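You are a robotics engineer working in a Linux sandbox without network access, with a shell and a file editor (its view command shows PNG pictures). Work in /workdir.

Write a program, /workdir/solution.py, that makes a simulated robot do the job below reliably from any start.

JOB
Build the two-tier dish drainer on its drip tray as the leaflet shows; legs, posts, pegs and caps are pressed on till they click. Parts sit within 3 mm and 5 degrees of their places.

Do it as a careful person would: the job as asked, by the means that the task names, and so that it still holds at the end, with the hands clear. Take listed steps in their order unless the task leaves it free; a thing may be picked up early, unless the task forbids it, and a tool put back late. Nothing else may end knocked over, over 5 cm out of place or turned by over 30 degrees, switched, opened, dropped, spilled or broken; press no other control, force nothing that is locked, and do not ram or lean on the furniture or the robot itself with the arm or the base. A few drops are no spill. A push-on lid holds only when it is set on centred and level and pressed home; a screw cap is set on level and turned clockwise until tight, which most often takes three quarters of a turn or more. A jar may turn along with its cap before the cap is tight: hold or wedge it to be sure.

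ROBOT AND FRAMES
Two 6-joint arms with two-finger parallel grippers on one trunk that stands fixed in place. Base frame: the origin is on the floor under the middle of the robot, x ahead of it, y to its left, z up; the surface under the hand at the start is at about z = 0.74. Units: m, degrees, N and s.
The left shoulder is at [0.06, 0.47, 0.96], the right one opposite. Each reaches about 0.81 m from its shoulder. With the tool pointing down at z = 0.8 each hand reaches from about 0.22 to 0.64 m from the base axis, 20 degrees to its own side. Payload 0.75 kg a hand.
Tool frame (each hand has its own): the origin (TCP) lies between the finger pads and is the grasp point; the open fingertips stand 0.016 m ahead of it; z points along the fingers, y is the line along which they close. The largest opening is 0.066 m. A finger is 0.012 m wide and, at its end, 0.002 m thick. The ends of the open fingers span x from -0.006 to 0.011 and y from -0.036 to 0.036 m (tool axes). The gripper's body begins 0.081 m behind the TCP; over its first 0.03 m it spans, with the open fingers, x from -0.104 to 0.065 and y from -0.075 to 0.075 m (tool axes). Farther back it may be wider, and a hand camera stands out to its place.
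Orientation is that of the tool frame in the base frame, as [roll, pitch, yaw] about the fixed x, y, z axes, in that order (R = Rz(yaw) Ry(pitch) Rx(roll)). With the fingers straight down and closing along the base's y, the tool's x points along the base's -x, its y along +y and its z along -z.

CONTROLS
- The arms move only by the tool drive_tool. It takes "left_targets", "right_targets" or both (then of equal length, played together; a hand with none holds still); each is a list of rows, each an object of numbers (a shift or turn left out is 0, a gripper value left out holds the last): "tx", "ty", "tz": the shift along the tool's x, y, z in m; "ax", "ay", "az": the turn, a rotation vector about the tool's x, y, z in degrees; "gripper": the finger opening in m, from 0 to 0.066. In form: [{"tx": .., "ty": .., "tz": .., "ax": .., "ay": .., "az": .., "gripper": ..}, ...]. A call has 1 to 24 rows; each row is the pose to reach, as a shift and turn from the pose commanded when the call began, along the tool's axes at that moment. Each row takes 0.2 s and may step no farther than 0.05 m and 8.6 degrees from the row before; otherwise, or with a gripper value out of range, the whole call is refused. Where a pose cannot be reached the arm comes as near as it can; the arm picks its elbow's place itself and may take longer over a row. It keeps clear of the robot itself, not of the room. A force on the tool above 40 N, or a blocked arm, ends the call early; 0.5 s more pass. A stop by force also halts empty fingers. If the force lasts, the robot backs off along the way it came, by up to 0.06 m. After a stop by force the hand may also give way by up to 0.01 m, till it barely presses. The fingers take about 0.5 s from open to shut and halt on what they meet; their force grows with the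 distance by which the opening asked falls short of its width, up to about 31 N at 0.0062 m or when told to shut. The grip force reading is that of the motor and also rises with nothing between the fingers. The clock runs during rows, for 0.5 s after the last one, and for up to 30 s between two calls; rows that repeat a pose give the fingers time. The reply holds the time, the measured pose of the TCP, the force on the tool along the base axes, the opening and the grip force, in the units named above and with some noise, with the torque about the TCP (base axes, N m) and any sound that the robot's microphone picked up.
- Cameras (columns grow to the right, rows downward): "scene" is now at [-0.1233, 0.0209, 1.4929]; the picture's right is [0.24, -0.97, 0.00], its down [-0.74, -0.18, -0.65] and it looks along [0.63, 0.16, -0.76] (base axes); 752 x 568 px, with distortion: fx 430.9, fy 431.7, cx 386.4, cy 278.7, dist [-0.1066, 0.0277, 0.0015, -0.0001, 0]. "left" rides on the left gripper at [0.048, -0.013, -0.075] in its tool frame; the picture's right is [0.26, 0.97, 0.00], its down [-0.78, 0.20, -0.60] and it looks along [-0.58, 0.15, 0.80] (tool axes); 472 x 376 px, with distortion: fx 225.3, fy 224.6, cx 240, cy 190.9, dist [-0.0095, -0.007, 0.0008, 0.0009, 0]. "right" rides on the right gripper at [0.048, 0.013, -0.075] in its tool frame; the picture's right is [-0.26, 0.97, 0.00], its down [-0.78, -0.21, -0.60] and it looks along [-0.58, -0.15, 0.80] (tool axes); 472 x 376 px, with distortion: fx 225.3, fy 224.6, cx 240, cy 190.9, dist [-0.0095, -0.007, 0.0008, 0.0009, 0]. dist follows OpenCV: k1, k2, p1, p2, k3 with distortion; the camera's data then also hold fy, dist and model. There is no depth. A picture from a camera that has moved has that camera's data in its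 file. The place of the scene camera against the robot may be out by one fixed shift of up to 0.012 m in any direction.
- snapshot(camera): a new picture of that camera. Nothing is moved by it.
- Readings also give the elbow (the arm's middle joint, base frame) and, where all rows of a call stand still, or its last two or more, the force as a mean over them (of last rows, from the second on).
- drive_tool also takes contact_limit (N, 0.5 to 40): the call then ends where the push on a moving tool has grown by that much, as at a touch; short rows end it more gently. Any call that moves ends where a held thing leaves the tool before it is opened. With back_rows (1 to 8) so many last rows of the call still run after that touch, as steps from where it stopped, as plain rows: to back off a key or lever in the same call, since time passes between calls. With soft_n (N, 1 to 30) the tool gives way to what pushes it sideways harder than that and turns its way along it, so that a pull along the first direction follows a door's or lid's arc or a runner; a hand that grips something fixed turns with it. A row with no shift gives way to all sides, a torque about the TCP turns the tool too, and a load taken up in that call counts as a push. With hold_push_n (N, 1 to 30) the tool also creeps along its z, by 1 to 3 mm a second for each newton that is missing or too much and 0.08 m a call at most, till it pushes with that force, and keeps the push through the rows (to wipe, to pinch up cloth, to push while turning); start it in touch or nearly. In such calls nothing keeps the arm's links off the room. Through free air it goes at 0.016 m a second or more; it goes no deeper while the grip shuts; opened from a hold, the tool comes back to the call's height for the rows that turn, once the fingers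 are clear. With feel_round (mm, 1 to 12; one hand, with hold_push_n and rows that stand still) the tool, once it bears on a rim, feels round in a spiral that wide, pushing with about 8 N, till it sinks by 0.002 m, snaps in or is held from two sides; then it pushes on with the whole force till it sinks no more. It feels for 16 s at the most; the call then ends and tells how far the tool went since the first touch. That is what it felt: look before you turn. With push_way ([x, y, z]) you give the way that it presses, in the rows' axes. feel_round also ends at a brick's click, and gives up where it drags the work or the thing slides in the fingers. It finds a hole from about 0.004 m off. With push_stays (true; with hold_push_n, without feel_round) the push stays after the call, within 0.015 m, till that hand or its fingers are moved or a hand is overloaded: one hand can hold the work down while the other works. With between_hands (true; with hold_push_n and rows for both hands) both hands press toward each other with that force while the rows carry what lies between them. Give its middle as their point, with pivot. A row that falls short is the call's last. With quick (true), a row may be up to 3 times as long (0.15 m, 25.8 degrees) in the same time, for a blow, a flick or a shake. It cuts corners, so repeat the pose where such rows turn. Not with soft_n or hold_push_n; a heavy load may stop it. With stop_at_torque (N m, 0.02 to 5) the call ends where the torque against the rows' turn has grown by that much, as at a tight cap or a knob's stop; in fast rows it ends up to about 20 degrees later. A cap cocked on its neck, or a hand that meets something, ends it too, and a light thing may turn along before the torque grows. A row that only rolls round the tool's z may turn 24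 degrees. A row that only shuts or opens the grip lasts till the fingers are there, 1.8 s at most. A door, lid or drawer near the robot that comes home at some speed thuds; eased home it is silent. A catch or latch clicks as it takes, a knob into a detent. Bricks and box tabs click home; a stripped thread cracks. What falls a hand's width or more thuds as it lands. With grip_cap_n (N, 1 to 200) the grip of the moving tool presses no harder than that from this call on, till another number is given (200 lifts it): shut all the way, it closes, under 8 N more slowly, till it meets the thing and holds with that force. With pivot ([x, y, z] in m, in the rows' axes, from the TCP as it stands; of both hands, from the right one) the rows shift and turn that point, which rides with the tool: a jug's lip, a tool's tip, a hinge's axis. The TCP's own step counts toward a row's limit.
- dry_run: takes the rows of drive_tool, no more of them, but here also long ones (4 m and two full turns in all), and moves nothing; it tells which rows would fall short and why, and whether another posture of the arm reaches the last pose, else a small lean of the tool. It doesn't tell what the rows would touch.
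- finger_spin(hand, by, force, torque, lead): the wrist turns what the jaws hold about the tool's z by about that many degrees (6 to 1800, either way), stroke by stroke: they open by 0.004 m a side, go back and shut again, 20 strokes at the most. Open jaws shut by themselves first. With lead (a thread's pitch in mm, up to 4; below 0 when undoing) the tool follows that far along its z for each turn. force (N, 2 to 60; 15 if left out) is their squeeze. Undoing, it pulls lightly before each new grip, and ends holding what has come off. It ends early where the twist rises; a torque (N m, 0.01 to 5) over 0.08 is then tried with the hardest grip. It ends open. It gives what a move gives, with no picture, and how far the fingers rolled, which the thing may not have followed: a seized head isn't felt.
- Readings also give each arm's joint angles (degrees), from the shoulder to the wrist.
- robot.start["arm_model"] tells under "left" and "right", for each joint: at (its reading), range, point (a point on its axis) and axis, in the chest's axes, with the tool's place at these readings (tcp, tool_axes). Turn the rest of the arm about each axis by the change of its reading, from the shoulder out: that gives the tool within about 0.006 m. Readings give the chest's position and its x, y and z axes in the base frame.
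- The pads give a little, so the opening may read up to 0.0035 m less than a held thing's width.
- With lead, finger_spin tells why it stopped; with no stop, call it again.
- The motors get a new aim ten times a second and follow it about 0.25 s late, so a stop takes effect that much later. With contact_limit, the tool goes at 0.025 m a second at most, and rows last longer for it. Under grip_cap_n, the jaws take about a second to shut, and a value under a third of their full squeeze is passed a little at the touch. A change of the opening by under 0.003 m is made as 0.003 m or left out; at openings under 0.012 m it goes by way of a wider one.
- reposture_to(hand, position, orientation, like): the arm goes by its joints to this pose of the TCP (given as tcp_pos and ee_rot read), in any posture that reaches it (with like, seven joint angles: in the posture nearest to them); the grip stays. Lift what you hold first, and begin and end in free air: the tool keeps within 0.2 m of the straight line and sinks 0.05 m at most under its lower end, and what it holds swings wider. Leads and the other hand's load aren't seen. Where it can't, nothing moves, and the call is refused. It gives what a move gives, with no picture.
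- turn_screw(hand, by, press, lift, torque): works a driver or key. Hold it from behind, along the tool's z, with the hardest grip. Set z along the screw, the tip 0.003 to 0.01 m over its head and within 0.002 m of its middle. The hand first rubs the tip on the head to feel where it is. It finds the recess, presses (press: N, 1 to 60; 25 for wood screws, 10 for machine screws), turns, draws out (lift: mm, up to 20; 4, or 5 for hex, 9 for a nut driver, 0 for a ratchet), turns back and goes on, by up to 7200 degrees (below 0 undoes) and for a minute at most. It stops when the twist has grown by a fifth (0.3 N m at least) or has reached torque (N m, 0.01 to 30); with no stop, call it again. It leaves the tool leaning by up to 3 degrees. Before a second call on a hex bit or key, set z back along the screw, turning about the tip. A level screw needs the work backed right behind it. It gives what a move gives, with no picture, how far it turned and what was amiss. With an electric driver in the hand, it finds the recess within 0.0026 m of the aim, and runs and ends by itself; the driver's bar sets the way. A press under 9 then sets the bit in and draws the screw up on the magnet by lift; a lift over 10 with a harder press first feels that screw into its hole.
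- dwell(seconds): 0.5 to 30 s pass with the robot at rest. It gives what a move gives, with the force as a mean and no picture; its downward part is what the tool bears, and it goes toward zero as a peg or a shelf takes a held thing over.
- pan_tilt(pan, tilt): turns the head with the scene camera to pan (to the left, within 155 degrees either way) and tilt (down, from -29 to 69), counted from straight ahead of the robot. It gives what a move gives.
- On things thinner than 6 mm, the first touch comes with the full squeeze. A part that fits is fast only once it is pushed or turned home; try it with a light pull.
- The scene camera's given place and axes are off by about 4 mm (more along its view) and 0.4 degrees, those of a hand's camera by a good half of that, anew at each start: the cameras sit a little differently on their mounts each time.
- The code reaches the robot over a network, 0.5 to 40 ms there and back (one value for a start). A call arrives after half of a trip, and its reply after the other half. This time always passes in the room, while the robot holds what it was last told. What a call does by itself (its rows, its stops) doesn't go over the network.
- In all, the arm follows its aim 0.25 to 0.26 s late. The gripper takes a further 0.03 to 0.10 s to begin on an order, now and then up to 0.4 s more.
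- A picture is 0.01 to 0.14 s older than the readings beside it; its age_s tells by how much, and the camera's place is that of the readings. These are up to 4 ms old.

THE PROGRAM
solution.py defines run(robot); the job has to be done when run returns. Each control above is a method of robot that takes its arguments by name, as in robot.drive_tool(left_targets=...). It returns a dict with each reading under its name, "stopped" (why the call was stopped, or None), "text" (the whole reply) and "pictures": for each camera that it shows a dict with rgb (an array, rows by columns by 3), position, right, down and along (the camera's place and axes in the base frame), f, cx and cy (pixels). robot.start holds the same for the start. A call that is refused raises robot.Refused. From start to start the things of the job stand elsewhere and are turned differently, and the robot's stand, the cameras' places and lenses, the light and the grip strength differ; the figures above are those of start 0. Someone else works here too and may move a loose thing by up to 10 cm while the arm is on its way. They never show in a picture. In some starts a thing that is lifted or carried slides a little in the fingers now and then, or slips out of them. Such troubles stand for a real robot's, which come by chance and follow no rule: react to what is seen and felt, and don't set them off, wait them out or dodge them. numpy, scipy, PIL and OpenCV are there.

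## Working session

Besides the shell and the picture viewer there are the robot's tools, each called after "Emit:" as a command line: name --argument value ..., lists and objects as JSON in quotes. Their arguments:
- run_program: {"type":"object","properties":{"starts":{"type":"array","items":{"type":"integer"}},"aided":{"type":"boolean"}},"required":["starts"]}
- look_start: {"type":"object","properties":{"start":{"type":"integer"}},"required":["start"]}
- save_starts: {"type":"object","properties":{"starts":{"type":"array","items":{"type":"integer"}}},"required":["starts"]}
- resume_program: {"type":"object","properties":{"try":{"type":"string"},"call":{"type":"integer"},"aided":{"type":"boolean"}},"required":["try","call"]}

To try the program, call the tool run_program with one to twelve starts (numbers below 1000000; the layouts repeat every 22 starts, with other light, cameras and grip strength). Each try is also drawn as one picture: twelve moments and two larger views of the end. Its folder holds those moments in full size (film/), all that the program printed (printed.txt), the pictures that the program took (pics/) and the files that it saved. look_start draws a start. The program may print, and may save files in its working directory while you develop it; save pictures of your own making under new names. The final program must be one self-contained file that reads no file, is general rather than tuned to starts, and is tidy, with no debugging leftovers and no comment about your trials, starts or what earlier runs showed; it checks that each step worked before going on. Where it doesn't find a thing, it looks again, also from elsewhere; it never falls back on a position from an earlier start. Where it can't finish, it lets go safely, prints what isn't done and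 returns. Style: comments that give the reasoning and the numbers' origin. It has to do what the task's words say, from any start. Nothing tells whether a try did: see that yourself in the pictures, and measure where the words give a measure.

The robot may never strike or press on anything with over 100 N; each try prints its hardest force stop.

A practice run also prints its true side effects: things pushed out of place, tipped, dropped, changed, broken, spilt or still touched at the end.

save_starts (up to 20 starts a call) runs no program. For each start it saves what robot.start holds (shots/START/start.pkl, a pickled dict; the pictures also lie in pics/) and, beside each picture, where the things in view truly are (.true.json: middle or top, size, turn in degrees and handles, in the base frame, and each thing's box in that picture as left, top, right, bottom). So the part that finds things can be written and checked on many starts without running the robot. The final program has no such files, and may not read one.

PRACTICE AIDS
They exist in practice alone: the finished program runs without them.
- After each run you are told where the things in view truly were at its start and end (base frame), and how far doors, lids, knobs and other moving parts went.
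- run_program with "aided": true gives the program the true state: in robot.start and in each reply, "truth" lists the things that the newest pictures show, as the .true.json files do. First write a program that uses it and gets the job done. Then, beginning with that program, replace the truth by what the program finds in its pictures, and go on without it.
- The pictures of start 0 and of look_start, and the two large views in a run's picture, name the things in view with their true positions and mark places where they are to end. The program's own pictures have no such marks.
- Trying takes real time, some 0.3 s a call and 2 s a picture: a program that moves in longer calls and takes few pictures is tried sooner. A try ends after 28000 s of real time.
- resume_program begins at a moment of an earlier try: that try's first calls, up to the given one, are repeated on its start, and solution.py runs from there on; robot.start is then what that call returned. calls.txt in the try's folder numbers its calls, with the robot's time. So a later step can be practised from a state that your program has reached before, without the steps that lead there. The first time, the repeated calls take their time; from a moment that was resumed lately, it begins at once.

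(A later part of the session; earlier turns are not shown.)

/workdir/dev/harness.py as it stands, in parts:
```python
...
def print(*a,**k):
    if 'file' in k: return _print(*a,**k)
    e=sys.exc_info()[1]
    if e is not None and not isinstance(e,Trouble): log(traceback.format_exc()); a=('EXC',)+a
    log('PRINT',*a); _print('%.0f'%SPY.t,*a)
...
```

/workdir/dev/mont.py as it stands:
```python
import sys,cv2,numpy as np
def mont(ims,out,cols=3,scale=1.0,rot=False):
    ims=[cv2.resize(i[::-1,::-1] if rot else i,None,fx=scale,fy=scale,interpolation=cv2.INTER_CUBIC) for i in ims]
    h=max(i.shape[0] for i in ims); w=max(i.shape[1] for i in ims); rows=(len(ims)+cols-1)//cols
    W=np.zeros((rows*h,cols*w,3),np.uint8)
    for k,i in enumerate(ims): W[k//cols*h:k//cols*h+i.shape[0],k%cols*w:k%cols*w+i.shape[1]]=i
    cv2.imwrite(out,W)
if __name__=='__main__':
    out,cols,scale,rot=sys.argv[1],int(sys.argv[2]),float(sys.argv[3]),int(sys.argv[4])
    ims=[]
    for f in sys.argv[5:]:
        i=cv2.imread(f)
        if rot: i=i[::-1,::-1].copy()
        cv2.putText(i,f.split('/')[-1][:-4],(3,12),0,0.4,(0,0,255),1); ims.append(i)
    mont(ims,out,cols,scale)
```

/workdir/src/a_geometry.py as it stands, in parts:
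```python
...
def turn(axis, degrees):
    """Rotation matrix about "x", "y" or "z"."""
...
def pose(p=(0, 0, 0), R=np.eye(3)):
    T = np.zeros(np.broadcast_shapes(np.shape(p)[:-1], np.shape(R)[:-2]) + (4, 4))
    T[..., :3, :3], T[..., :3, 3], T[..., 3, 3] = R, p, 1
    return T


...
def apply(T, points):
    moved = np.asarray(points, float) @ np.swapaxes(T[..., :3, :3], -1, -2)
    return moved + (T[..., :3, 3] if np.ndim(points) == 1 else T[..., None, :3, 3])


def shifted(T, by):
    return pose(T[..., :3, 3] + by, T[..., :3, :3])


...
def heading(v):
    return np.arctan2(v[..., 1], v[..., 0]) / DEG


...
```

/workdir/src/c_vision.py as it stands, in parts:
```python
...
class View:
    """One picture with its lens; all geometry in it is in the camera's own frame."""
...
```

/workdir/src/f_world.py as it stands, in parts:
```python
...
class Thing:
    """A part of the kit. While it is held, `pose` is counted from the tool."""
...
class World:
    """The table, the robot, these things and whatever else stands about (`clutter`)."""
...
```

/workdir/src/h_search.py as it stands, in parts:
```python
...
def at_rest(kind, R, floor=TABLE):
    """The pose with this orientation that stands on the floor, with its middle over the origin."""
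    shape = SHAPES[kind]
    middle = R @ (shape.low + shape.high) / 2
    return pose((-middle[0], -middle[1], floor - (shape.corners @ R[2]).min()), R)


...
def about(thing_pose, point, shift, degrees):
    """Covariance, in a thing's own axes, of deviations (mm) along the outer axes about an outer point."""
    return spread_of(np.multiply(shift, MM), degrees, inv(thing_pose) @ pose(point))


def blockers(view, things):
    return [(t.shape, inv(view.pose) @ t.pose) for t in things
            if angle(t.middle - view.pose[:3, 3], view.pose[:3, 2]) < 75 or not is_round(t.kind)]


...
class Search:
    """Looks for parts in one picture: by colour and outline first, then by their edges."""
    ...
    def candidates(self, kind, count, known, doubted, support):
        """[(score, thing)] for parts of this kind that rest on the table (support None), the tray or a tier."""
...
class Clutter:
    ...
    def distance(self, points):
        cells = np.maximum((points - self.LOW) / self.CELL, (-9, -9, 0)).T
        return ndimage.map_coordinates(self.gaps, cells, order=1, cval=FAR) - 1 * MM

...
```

View /workdir/runs/032_start205/fit198.jpg

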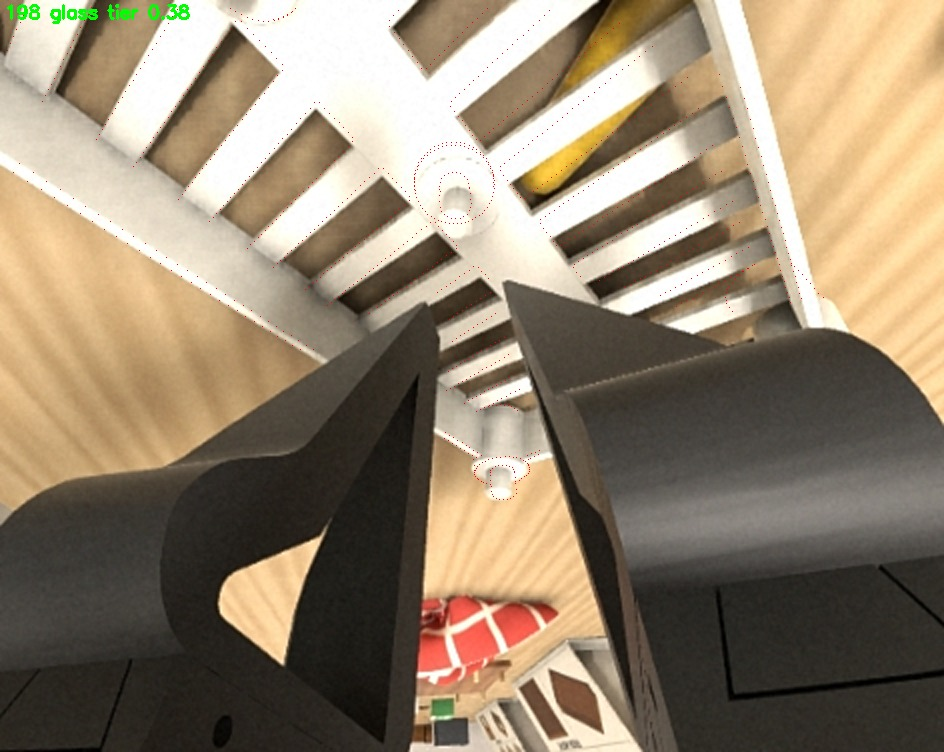

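```bash
cd /workdir; cat src/f_world.py; cat src/b_shapes.py | sed -n 1,199p
```

```text
# ---------------------------------------------------------------- what is in the way

FAR = 0.05   # distances beyond this are not worked out
EDGE = 0.24  # the table's front edge
# The robot's own platform and the arms' bases, with the 0.01 m more by which it keeps clear of itself.
ROBOT = Shape(boxes=[((-300, -620, 700), (178, 620, 841))],
              rounds=[(60, y, [(0, 833), (90, 833), (90, 990), (0, 990)]) for y in (470, -470)])
SKINS = {kind: skin([shape.corners], max(0.012, 0.1 * shape.high[0])) for kind, shape in SHAPES.items()}


class Thing:
    """A part of the kit. While it is held, `pose` is counted from the tool."""

    def __init__(self, kind, T, lead=0.0):
        self.kind, self.shape, self.pose = kind, SHAPES[kind], T
        self.lead = lead   # the evidence so far that it lies this way round, and not end for end

    @property
    def middle(self):
        return apply(self.pose, (self.shape.low + self.shape.high) / 2)


def needed(points):
    """The gap that points of the hand need: the tips are placed best, the body least well."""
    return np.interp(points[:, 2], (-0.1, 0.0), (8 * MM, 1.5 * MM))


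def hand_points(opening, coarse):
    fingers = np.vstack(both_fingers(FINGER_SKIN[::4] if coarse else FINGER_SKIN, opening))
    points = np.vstack([fingers, BODY_SKIN])
    return points, needed(points)


class World:
    """The table, the robot, these things and whatever else stands about (`clutter`)."""

    def __init__(self, things, clutter=None):
        self.things, self.clutter = list(things), clutter

    def without(self, thing):
        return World([t for t in self.things if t is not thing], self.clutter)

    def plus(self, things):
        return World(self.things + list(things), self.clutter)

    def distance(self, points, far=FAR):
        """How far these points are from everything but the table, up to `far`."""
        gap = np.minimum(np.full(len(points), far), far if self.clutter is None else self.clutter.distance(points))
        x, y, z = points.T.copy()
        for shape, T in [(ROBOT, np.eye(4))] + [(t.shape, t.pose) for t in self.things]:
            corners = apply(T, grid(*zip(shape.low, shape.high)))
            low, high = corners.min(0) - far, corners.max(0) + far
            near = np.flatnonzero((x > low[0]) & (x < high[0]) & (y > low[1]) & (y < high[1]) & (z > low[2]) & (z < high[2]))
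            if not len(near):
                continue
            local = apply(inv(T), points[near])
            # Only points nearer to the shape's box than to anything so far can matter.
            matter = np.maximum(shape.low - local, local - shape.high).max(1) < gap[near]
            near, local = near[matter], local[matter]
            for i in range(0, len(near), 4000):
                gap[near[i:i + 4000]] = np.minimum(gap[near[i:i + 4000]], shape.distance(local[i:i + 4000]))
        return gap

    def slack(self, arm, q, opening, load=None, coarse=False, table=True):
        """For each posture, how much more room hand, forearm and load have than they need, up to 0.024 m."""
        elbow, wrist, tool = chain(q)
        points, need = hand_points(opening, coarse)
        if load is not None:
            points = np.vstack([points, apply(load.pose, SKINS[load.kind])])
            need = np.r_[need, np.zeros(len(points) - len(need))]
        # The forearm counts as the line along its underside, with 0.025 m to either side.
        forearm = np.linspace(elbow, wrist, 12, axis=1)[:, 4:] + arm.origin - 0.02 * UP
        points = np.concatenate([apply(shifted(tool, arm.origin), points), forearm], 1)
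        need = np.r_[need, np.full(8, 0.025)]
        gap = np.hstack([self.distance(some.reshape(-1, 3), far).reshape(len(q), -1)
                         for some, far in ((points[:, :-8], 0.032), (points[:, -8:], FAR))]) - need
        return (np.minimum(gap, points[..., 2] - TABLE - need) if table else gap).min(1)


def cheapest(costs, check, rounds=300):
    """Cheapest way from node 0 to node 1; costs are guesses until `check(i, j)` gives the true ones."""
    costs, checked = costs.copy(), set()
    for _ in range(rounds):
        total, before = dijkstra(np.where(np.isfinite(costs), costs + 1e-9, 0), indices=0, return_predecessors=True)
        if not np.isfinite(total[1]):
            break
        way = [1]
        while way[0] != 0:
            way.insert(0, before[way[0]])
        for step in zip(way, way[1:]):
            if step not in checked:
                checked.add(step)
                guess, costs[step] = costs[step], check(*step)
                if costs[step] > guess + 1e-9:
                    break
        else:
            return way
    return None


def route(arm, world, start, goal, opening, spare, strays):
    """Waypoints in joint space to the goal, with room to spare; less near ends that have less.

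    The waypoints tried lie above the ends and between them, with so many random `strays` round those.
    """
    ends = np.array([start, goal])
    tools = arm.tool_at(ends)
    middle = ends.mean(0)
    nodes = [ends] + [arm.joints(shifted(tools, rise * UP)) for rise in (0.04, 0.09, 0.16)]
    for back in (8, 18, 32):   # raising the shoulder lifts the hand; bending the elbow draws it in
        nodes += [np.vstack([ends, middle]) + (0, -back, fold, 0, 0, 0) for fold in (0, 0.8 * back)]
    nodes = np.vstack(nodes + [[(q[0], -10, 100, 0, 70, q[5]) for q in (*ends, middle)]])
    random = np.random.default_rng(arm.looks)
    scatter = random.normal(size=(strays, 6)) * random.uniform(2, 14, (strays, 1)) * (1, 0.7, 1, 2, 1.3, 2.5)
    nodes = np.vstack([nodes, random.choice(np.vstack([nodes] + [ends] * 5), strays) + scatter])
    nodes = nodes[(np.arange(len(nodes)) < 2) | (arm.room(nodes) > 0)]
    slack = world.slack(arm, nodes, opening, arm.load, coarse=True)
    levers = np.array([0.6, 0.6, 0.5, 0.33, 0.33, 0.33]) * DEG

    def wanted(q):
        away = np.abs((q[:, None] - ends) * levers).max(2)
        return np.minimum(spare, (slack[:2] - 2 * MM + 0.2 * away).min(1))

    def check(i, j):
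        q = np.linspace(nodes[i], nodes[j], int(apart[i, j] / 0.015) + 3)[1:-1]
        if not (world.slack(arm, q, opening, arm.load, coarse=True) >= wanted(q)).all():
            return np.inf
        # A load is kept over the table, away from its edge.
        overhang = np.clip((EDGE + 0.08 - arm.tool_at(q)[:, 0, 3]) / 0.02, 0, 10).mean()
        return apart[i, j] * (1 + overhang * (arm.load is not None))

    nodes = np.vstack([ends, nodes[2:][slack[2:] >= wanted(nodes[2:])]])
    apart = length((nodes[:, None] - nodes) * levers) + 0.03
    # Among many waypoints only neighbours are joined.
    near = apart <= np.sort(apart, 1)[:, min(len(nodes) - 1, 15 if strays else 99), None]
    way = cheapest(np.where(near | near.T, apart, np.inf), check)
    return None if way is None else nodes[way[1:]]
# ---------------------------------------------------------------- shapes

class Shape:
    """A rigid thing, made of straight edges, bodies of revolution about z and boxes (given in mm).

    lines: (from, to, wall, dark). Where a level face meets an upright one, `wall` is the
        upright one's normal and `dark` is -1 if it lies below the edge, +1 if above: lit from
        above it is the darker one, which tells an edge from its parallel neighbours.
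    rounds: (x, y, profile), the profile a list of (radius, z) that runs up the outside.
    boxes: (low corner, high corner); they hide what lies behind them, and are in the way.
    """

    def __init__(self, lines=(), rounds=(), boxes=()):
        self.lines = [(np.array(a) * MM, np.array(b) * MM, np.array(wall), dark) for a, b, wall, dark in lines]
        self.rounds = [(np.array([x, y, 0.0]) * MM, np.array(p, float) * MM) for x, y, p in rounds]
        self.boxes = np.array(boxes, float).reshape(-1, 2, 3) * MM
        # Each rising piece of a profile as (x, y, least radius, from z, to z, greatest radius).
        self.drums = np.array([(c[0], c[1], min(a[0], b[0]), a[1], b[1], max(a[0], b[0])) for c, p in self.rounds
                               for a, b in zip(p, p[1:]) if b[1] > a[1]]).reshape(-1, 6)
        ring = level(np.arange(0, 360, 30))
        self.pieces = [grid(*box.T) for box in self.boxes] + [
            np.vstack([c + r * ring + z * UP for r, z in p[i:i + 2]])
            for c, p in self.rounds for i in range(len(p) - 1) if p[i + 1, 1] > p[i, 1]]
        self.corners = np.vstack(self.pieces)
        self.low, self.high = self.corners.min(0), self.corners.max(0)

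    def distance(self, points):
        """How far these points are from the shape; negative inside."""
        x, y, z = points.T[:, None]
        (x0, y0, z0), (x1, y1, z1) = self.boxes.transpose(1, 2, 0)[..., None]
        cx, cy, _, foot, top, radius = self.drums.T[..., None]
        nearest = np.full(len(points), np.inf)
        for out in ([np.maximum(x0 - x, x - x1), np.maximum(y0 - y, y - y1), np.maximum(z0 - z, z - z1)],
                    [np.hypot(x - cx, y - cy) - radius, np.maximum(foot - z, z - top)]):
            gap = np.sqrt(sum(np.maximum(o, 0) ** 2 for o in out)) + np.minimum(np.max(out, 0), 0)
            nearest = np.minimum(nearest, gap.min(0, initial=np.inf))
        return nearest

    def edges(self, eye, focal, spacing, upright):
        """Rows (point, tangent, way to the dark side or 0), about `spacing` pixels apart."""
        rows = [np.zeros((0, 9))]

        def straight(a, b, dark=0):
            way, middle = b - a, (a + b) / 2 - eye
            far, size = np.sqrt(middle @ middle), np.sqrt(way @ way)
            across = np.sqrt(max(size ** 2 - (way @ middle / far) ** 2, 0))
            n = int(min(across * focal / max(far, 0.05) / spacing + 0.5, 70))
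            if n:
                rows.append(np.c_[a + (np.arange(n)[:, None] + 0.5) / n * way,
                                  np.tile(np.r_[way / size, 0, 0, dark], (n, 1))])

        for a, b, wall, dark in self.lines:
            straight(a, b, dark * (wall @ (eye - a) > 0 and eye[2] > a[2]))
        for centre, profile in self.rounds:
            e = eye - centre
            run = np.diff(profile, axis=0)
            normal = unit(run[:, ::-1] * (1, -1))
            reach = np.hypot(e[0], e[1])
            # A face is seen where normal_r * reach * cos(bearing) exceeds this.
            limit = normal[:, 0] * profile[:-1, 0] + normal[:, 1] * (profile[:-1, 1] - e[2])
            for i in range(len(run)):
                if abs(limit[i]) < normal[i, 0] * reach:
                    for side in (1, -1):
                        out = level(heading(e) + side * np.arccos(limit[i] / normal[i, 0] / reach) / DEG)
                        straight(*(centre + r * out + z * UP for r, z in profile[i:i + 2]))
            for i in range(1, len(run)):
                r, z = profile[i]
                far = max(np.hypot(reach, e[2] - z), 0.03)
                n = int(np.clip(2 * np.pi * r * focal / far / spacing * 1.3, 8, 80))
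                a = np.arange(n) * 2 * np.pi / n
                out, zero = np.c_[np.cos(a), np.sin(a), np.zeros(n)], np.zeros(n)
                below, above = (normal[k, 0] * (out @ e) > limit[k] for k in (i - 1, i))
                crease = below & above & (normal[i - 1] @ normal[i] < 0.6)
                dark = upright * crease * (run[i, 1] if normal[i, 1] < normal[i - 1, 1] else -run[i - 1, 1])
                ring = np.c_[centre + r * out + z * UP, -out[:, 1], out[:, 0], zero, zero, zero, np.sign(dark)]
                rows.append(ring[(below != above) | crease])
        return np.vstack(rows)

    def hides(self, eye, points, grow=-0.3 * MM):
        """Which of these points lie behind the shape (or inside it), seen from the eye."""
        ray = points - eye
        ray[np.abs(ray) < 1e-9] = 1e-9
        hidden = np.zeros(len(points), bool)
        if len(self.boxes):
            a = (self.boxes[:, None, 0] - grow - eye) / ray
            b = (self.boxes[:, None, 1] + grow - eye) / ray
            enter, leave = np.minimum(a, b).max(2), np.maximum(a, b).min(2)
            hidden |= ((enter < leave) & (enter < 1) & (leave > 0)).any(0)
        if len(self.drums):
            off = eye[:2] - self.drums[:, :2]
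            qa, qb = (ray[:, :2] ** 2).sum(1), off @ ray[:, :2].T
            root = qb ** 2 - qa * ((off ** 2).sum(1) - (self.drums[:, 2] + grow) ** 2)[:, None]
            half = np.sqrt(np.maximum(root, 0))
            a = (self.drums[:, 3:4] - grow - eye[2]) / ray[:, 2]
            b = (self.drums[:, 4:5] + grow - eye[2]) / ray[:, 2]
            enter = np.maximum((-qb - half) / qa, np.minimum(a, b))
            leave = np.minimum((half - qb) / qa, np.maximum(a, b))
            hidden |= ((enter < leave) & (enter < 1) & (leave > 0)).any(0)
        return hidden


def skin(pieces, spacing):
    """Points about `spacing` apart on the faces of convex pieces, with their corners first."""
    points = [piece[ConvexHull(piece).vertices] for piece in pieces]
    for piece in pieces:
        for triangle in piece[ConvexHull(piece).simplices]:
            n = int(length(triangle - np.roll(triangle, 1, 0)).max() / spacing * 1.5) + 1
            points.append(np.array([(i, j, n - i - j) for i in range(n + 1) for j in range(n + 1 - i)]) / n @ triangle)
    points = np.vstack(points)
    tree, kept = cKDTree(points), np.ones(len(points), bool)
    for i in range(len(points)):
        if kept[i]:
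            kept[[k for k in tree.query_ball_point(points[i], 0.75 * spacing) if k != i]] = False
    return points[kept]


def rectangle(x, y, z, outward=1, dark=0, gap=0):
    """The edges of a level rectangle, on walls that face outward (1) or inward (-1), less its corners."""
    corners = np.array([(x, y, z), (-x, y, z), (-x, -y, z), (x, -y, z)], float)
    return [(a + gap * unit(b - a), b - gap * unit(b - a), outward * np.cross(b - a, UP), dark)
            for a, b in zip(corners, np.roll(corners, -1, 0))]


def walls(x, y, thick, z0, z1):
    """Four walls round a rectangle whose outer half sizes are x and y."""
    return [((-x, y - thick, z0), (x, y, z1)), ((-x, -y, z0), (x, thick - y, z1)),
            ((x - thick, -y, z0), (x, y, z1)), ((-x, -y, z0), (thick - x, y, z1))]


def spigot(radius, z0, z1, chamfer=1.4):
    return [(radius, z0), (radius, z1 - chamfer), (radius - chamfer, z1), (0, z1)]


# ---------------------------------------------------------------- the kit
# Sizes in mm, measured by fitting these outlines to close-up pictures of the parts. Every part
# has its origin in the middle of its underside and z up as it stands in the finished drainer.

CORNERS = grid((-110, 110), (-65, 65))
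RACK_X, RING_X = -35.0, 124.8          # middle of the rack and of the cup's ring along the tray
TRAY_FLOOR, STUD_SEAT = 5.9, 10.0
LEG_RISE, TIER_RISE, POST_RISE = 30.0, 29.9, 95.1   # from a part's underside to the seat of the next
PEG_PITCH, PEG_SEAT = 65.8, 6.4
WALL_X, WALL_Y, WALL_TOP = 112.8, 67.8, 26.7        # a tier's walls, to their middle


def tray_shape():
    x, y, wall, top = 165.2, 86.0, 2.8, 16.6
    lines = (rectangle(x, y, top, 1, -1) + rectangle(x - wall, y - wall, top, -1, -1) + rectangle(x, y, 2.7)
             + rectangle(x - wall, y - wall, TRAY_FLOOR, -1, 1))
    stud = [(15, TRAY_FLOOR), (11.9, TRAY_FLOOR), (11.9, STUD_SEAT)] + spigot(5.8, STUD_SEAT, 22.2)
    ring = [(35, TRAY_FLOOR), (30.1, TRAY_FLOOR), (30.1, 18.4), (25.5, 18.4), (25.5, TRAY_FLOOR)]
    return Shape(lines, [(RACK_X + a, b, stud) for a, b in CORNERS] + [(RING_X, 0, ring)],
                 walls(x, y, wall, 0, top) + [((-x, -y, 0), (x, y, TRAY_FLOOR))])


def tier_shape(ribbed):
    """A frame with a sleeve at each corner, nine slats and a centre strip; ribs or three studs on it."""
    half, floor, slat, strip = 1.6, 4.15, 4.75, 12.8
    x, y, slats = WALL_X + half, WALL_Y + half, np.arange(-88, 89, 22)
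    lines = (rectangle(x, y, WALL_TOP, 1, -1, 17) + rectangle(x, y, 0.3, gap=17)
             + rectangle(x - 2 * half, y - 2 * half, WALL_TOP, -1, -1, 14))
    boxes = walls(x, y, 2 * half, 0, WALL_TOP) + [((-x, -strip, 0), (x, strip, floor))]
    rounds = [(a, b, [(0, 0), (13, 0), (13, TIER_RISE)] + spigot(5.7, TIER_RISE, 42.2, 0.9)) for a, b in CORNERS]
    for a, b in zip(np.r_[2 * half - x, slats + slat], np.r_[slats - slat, x - 2 * half]):
        lines += [((a, s * strip, floor), (b, s * strip, floor), (0, s, 0), -1) for s in (1, -1)]
    for at in slats:
        boxes.append(((at - slat, -y, 0), (at + slat, y, floor)))
        for s, t in grid((1, -1), (1, -1)):
            lines.append(((at + s * slat, t * strip, floor), (at + s * slat, t * 66, floor), (s, 0, 0), -1))
        if ribbed:
            boxes += [((at - 1.45, -wide, floor), (at + 1.45, wide, top)) for wide, top in ((28, 22), (34, 13))]
            for s in (1, -1):
                foot, top = np.array([at + s * 1.45, 39.6, floor]), np.array([at + s * 1.45, 27.8, 22])
                other = np.array([1, -1, 1])
                lines += [(a, b, (s, 0, 0), dark) for a, b, dark in (
                    (top, top * other, -1), (foot, foot * other, 1), (foot, top, 0), (foot * other, top * other, 0))]
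    if not ribbed:
        stud = [(12.8, floor), (11.8, floor), (11.8, PEG_SEAT)] + spigot(4.4, PEG_SEAT, 17.6, 0.9)
        rounds += [(k * PEG_PITCH, 0, stud) for k in (-1, 0, 1)]
    return Shape(lines, rounds, boxes)


def turned(profile):
    return Shape(rounds=[(0, 0, profile)])


def tube(rise):
    """A leg or post: a socket below, a spigot above."""
    return turned([(6.1, 3), (6.1, 0), (10.35, 0), (10.35, rise)] + spigot(5.8, rise, rise + 12.1))


SHAPES = {
    "tray": tray_shape(), "plate tier": tier_shape(True), "glass tier": tier_shape(False),
    "leg": tube(LEG_RISE), "post": tube(POST_RISE),
    "cup": turned([(0, 0), (23.6, 0), (25.4, 42), (27.2, 85), (25.0, 85), (24.0, 65)]),
    "peg": turned([(4.7, 3), (4.7, 0), (11.25, 0), (11.25, 12), (9.35, 37), (7.45, 61.7), (6.7, 64.6), (4.8, 67),
                   (2.5, 68.1), (0, 68.5)]),
    "cap": turned([(6.1, 3), (6.1, 0), (12.05, 0), (12.05, 13), (11.3, 17), (7.8, 19.6), (4, 20.7), (0, 21)]),
}
```

```bash
cd /workdir; cat dev/lib.py | head -40; cat dev/truthw.py; awk '$2>=905 && $2<=1010' runs/032_start205/log.txt | grep "  fit \|STATE" | cut -c1-120; ls runs/032_start205/pics | tail -3; cat dev/edit.py
```

```text
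import glob,pickle,json,sys,time
for _f in sorted(glob.glob('/workdir/src/*.py')): exec(compile(open(_f).read(),_f,'exec'))
from mont import mont
np.set_printoptions(suppress=True,linewidth=170,precision=2)
def draw(v,T,parts,im=None,col=(0,0,255),s=2,blockers=()):
    if im is None: im=cv2.resize(v.rgb[...,::-1],None,fx=s,fy=s,interpolation=cv2.INTER_CUBIC)
    P=v.visible(T,parts,blockers,2.5)[:,:3]
    for u in v.project(apply(T,P)): 
        x,y=np.round((u+.5)*s-.5).astype(int); im[y:y+1+(s>2),x:x+1+(s>2)]=col
    return im
for _g in GRASPS.values(): _g.leans=np.round(np.degrees(np.arctan2(_g.poses[:,0,2,0]*-1,-_g.poses[:,0,2,2])))
KIND={'drip tray':'tray','plate tier':'plate tier','glass tier':'glass tier','short leg':'leg','long post':'post','cutlery cup':'cup','corner cap':'cap'}
def from_truth(t):
    k=KIND.get(t['name'],'peg' if 'peg' in t['name'] else None)
    if k is None: return None
    c=np.array(t['centre']); S=SHAPES[k]
    if t['tilt']>45:
        R=turn('z',t['yaw']+180)@turn('y',90); return Thing(k,pose(np.r_[c[:2],t['foot_top_z'][0]+S.high[0]]-R[:,2]*S.high[2]/2,R))
    return Thing(k,pose(np.r_[c[:2],t['foot_top_z'][0]],turn('z',t['yaw'])))
def truth_things(s):
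    seen={}
    for c in ('scene','left','right'):
        for t in json.load(open(f'/workdir/shots/{s}/pics/000_{c}.true.json'))['things']: seen[(t['name'],tuple(t['centre']))]=t
    return [t for t in map(from_truth,seen.values()) if t]
497  917.5   fit 187 post share 0.62 n 1156 off [ 0.8 -0.3  0.1 -0.1  0.   0.2] 0.2s
499  922.0   fit 188 post share 0.64 n 1132 off [ 3.3  1.2  1.2 -0.2 -0.1  0.1] 0.3s
501  924.3   fit 189 post share 0.62 n 1125 off [ 1.1  0.   0.1 -0.2  0.2  0. ] 0.3s
503  926.0   fit 190 post share 0.62 n 1139 off [ 0.4 -0.1  0.1 -0.1 -0.2  0. ] 0.3s
519  958.4 STATE 519
520  958.4   fit 191 post share 0.63 n 1136 off [ 0.3 -0.  -0.  -0.1 -0.1  0. ] 0.2s
524  970.8   fit 192 glass tier share 0.21 n 1146 off [14.7  5.1  0.2  0.3 -1.2  9.3] 0.2s
527  977.6   fit 193 post share 0.63 n 1140 off [ 0.3 -0.  -0.  -0.1 -0.1  0. ] 0.2s
529  981.7   fit 194 post share 0.63 n 1123 off [ 0.5  0.   0.6 -0.2 -0.   0.1] 0.3s
531  983.8   fit 195 post share 0.62 n 1127 off [ 0.3 -0.2  0.1 -0.2  0.1 -0. ] 0.3s
533  985.6   fit 196 post share 0.64 n 1141 off [ 0.1 -0.2  0.2 -0.1 -0.1  0.1] 0.3s
544 1004.0 STATE 544
545 1004.0   fit 197 post share 0.64 n 1138 off [-0.  -0.1  0.2 -0.1 -0.   0.1] 0.3s
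547 1007.1   fit 198 glass tier share 0.38 n 938 off [ 2.5 -1.9  0.8  0.2 -1.2  3.2] 0.2s
847_left.png
850_left.json
850_left.png
def edit(p,*pairs):
    p='/workdir/'+p; s=open(p).read()
    for a,b in pairs:
        if isinstance(a,tuple):
            i=s.index(a[0]); j=s.index(a[1],i) if a[1] else len(s); s=s[:i]+b+s[j:]
        else:
            assert a in s,(p,a); s=s.replace(a,b)
    open(p,'w').write(s)
```

```bash
cd /workdir/dev; cat > t60.py <<'EOF'
from lib import *
import itertools
def load(run,n):
    d=pickle.load(open(f'/workdir/runs/{run}/fit{n:03d}.pkl','rb')); v=View(d['pic']); v.pose=d['pose']; v.free=d['free']; return d,v
def lodgings(view, thing, others):
    kind, yaw, toward = thing.kind, heading(thing.pose[:3, 0]), view.pose[:3, 3] - thing.middle
    for way, tilt in [(0, 0)] + list(itertools.product(range(0, 360, 45), (9, 18, 30))):
        T = at_rest(kind, turn("z", yaw + way) @ turn("y", tilt) @ turn("z", -way))
        middle = Thing(kind, T).middle
        rises = middle[2] - thing.middle[2] + np.arange(0, 0.2, 0.005)
        T = shifted(T, thing.middle - middle + np.outer(rises, toward / toward[2]))
        free = World(others).distance(apply(T, SKINS[kind]).reshape(-1, 3)).reshape(len(T), -1).min(1) > -3 * MM
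        yield from ((way,tilt,Thing(kind, P)) for P in T[free & ~np.r_[False, free[:-1]]])
if __name__=='__main__':
  for n in (187,188,189,193,195):
    d,v=load('032_start205',n); S=Search(v)
    known=[Thing(k,v.pose@d['fit']@T) for k,T in d['parts']]+[Thing(k,v.pose@T) for k,T in d['blockers'] if k!='glass tier']
    c=S.candidates('glass tier',1,known,[],None)
    print(n,[(round(s,2),t.middle*1e3) for s,t in c])
    th=max(c,key=lambda x:x[0])[1]; t0=time.time(); out=[]
    for way,tilt,w in lodgings(v,th,known):
        f=v.fit([(w.shape,np.eye(4))],inv(v.pose)@w.pose,about(w.pose,w.middle,(9,9,6),(4,4,6)),blockers(v,known))
        s=Thing(w.kind,v.pose@f.pose); out.append((round(f.share,2),way,tilt,s.middle*1e3,s.pose[:3,2],round(heading(s.pose[:3,0]))))
    print(' %.1fs'%(time.time()-t0),len(out))
    for o in sorted(out,key=lambda o:-o[0])[:8]: print('   ',*o)
EOF
python t60.py
```

```text
187 [(np.float64(0.96), array([ 512.16, -433.74,  761.05])), (np.float64(0.25), array([337.57, 408.47, 761.08]))]
 6.2s 41
    0.66 135 9 [ 489.98 -427.75  780.63] [-0.1  -0.12  0.99] 136
    0.66 180 9 [ 488.55 -426.9   782.22] [-0.1  -0.12  0.99] 136
    0.64 135 18 [ 478.49 -420.1   794.39] [-0.09 -0.14  0.99] 136
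    0.63 0 9 [ 480.72 -421.54  791.69] [-0.09 -0.13  0.99] 136
    0.63 90 18 [ 475.39 -417.66  798.34] [-0.09 -0.14  0.98] 137
    0.63 135 9 [ 474.91 -418.05  798.35] [-0.09 -0.14  0.99] 136
    0.63 315 9 [ 481.99 -423.7   789.07] [-0.08 -0.11  0.99] 135
    0.61 0 0 [ 471.72 -414.74  803.08] [-0.07 -0.13  0.99] 135
188 [(np.float64(1.23), array([ 509.49, -443.59,  760.92])), (np.float64(0.26), array([279.99, 451.55, 760.96]))]
 4.6s 25
    0.66 0 9 [ 494.85 -432.94  778.5 ] [-0.11 -0.11  0.99] 136
    0.66 45 9 [ 494.46 -432.73  778.93] [-0.11 -0.11  0.99] 136
    0.66 90 9 [ 496.66 -434.07  776.5 ] [-0.11 -0.11  0.99] 136
    0.66 90 18 [ 493.16 -431.51  780.62] [-0.11 -0.12  0.99] 136
    0.66 135 9 [ 493.46 -431.78  780.25] [-0.11 -0.11  0.99] 136
    0.66 180 9 [ 494.07 -432.27  779.48] [-0.11 -0.11  0.99] 136
    0.64 0 0 [ 507.66 -442.36  763.25] [-0.11 -0.09  0.99] 135
    0.64 135 18 [ 487.28 -426.9   787.78] [-0.1  -0.12  0.99] 136
189 [(np.float64(1.27), array([ 507.66, -437.36,  760.97])), (np.float64(0.2), array([283.32, 439.27, 760.93])), (np.float64(0.11), array([285.83, 612.58, 761.01]))]
 4.3s 27
    0.7 90 9 [ 497.8  -431.68  772.52] [-0.11 -0.11  0.99] 136
    0.7 135 9 [ 493.67 -429.1   777.63] [-0.1  -0.12  0.99] 136
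    0.7 180 9 [ 494.57 -429.71  776.48] [-0.1  -0.12  0.99] 136
    0.7 270 9 [ 495.94 -430.57  774.69] [-0.1  -0.11  0.99] 135
    0.69 0 0 [ 504.44 -436.39  764.01] [-0.11 -0.1   0.99] 135
    0.69 0 0 [ 494.94 -430.19  775.83] [-0.1  -0.12  0.99] 136
    0.69 45 9 [ 490.44 -427.07  781.53] [-0.1  -0.12  0.99] 136
    0.69 90 18 [ 493.15 -428.7   778.33] [-0.1  -0.12  0.99] 136
193 [(np.float64(1.2), array([ 514.76, -432.74,  761.06])), (np.float64(0.23), array([339.37, 408.35, 761.01]))]
 6.0s 36
    0.7 0 9 [ 496.96 -431.34  773.82] [-0.11 -0.11  0.99] 136
    0.7 90 9 [ 496.39 -430.71  774.73] [-0.11 -0.11  0.99] 136
    0.7 90 18 [ 494.04 -429.09  777.6 ] [-0.11 -0.12  0.99] 136
    0.7 180 9 [ 495.02 -429.73  776.41] [-0.11 -0.11  0.99] 136
    0.7 225 9 [ 494.43 -429.26  777.18] [-0.11 -0.11  0.99] 136
    0.7 270 9 [ 496.38 -430.69  774.73] [-0.11 -0.11  0.99] 136
    0.7 270 9 [ 492.42 -427.84  779.68] [-0.11 -0.12  0.99] 136
    0.69 135 9 [ 494.23 -429.17  777.4 ] [-0.11 -0.12  0.99] 136
195 [(np.float64(1.2), array([ 514.98, -430.92,  761.11])), (np.float64(0.19), array([283.29, 440.47, 761.03])), (np.float64(0.11), array([284.66, 614.03, 761.01]))]
 5.7s 35
    0.69 135 9 [ 493.17 -428.42  778.1 ] [-0.11 -0.12  0.99] 136
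    0.69 180 9 [ 493.93 -428.96  777.1 ] [-0.11 -0.12  0.99] 136
    0.68 0 0 [ 503.   -434.92  765.77] [-0.12 -0.1   0.99] 135
    0.68 0 0 [ 493.59 -428.64  777.61] [-0.11 -0.12  0.99] 136
    0.68 0 9 [ 494.69 -429.44  776.06] [-0.11 -0.11  0.99] 136
    0.68 90 9 [ 497.18 -431.03  773.02] [-0.11 -0.11  0.99] 136
    0.68 90 18 [ 492.89 -428.1   778.57] [-0.11 -0.12  0.99] 136
    0.68 270 9 [ 495.72 -430.38  774.7 ] [-0.1  -0.11  0.99] 135
```

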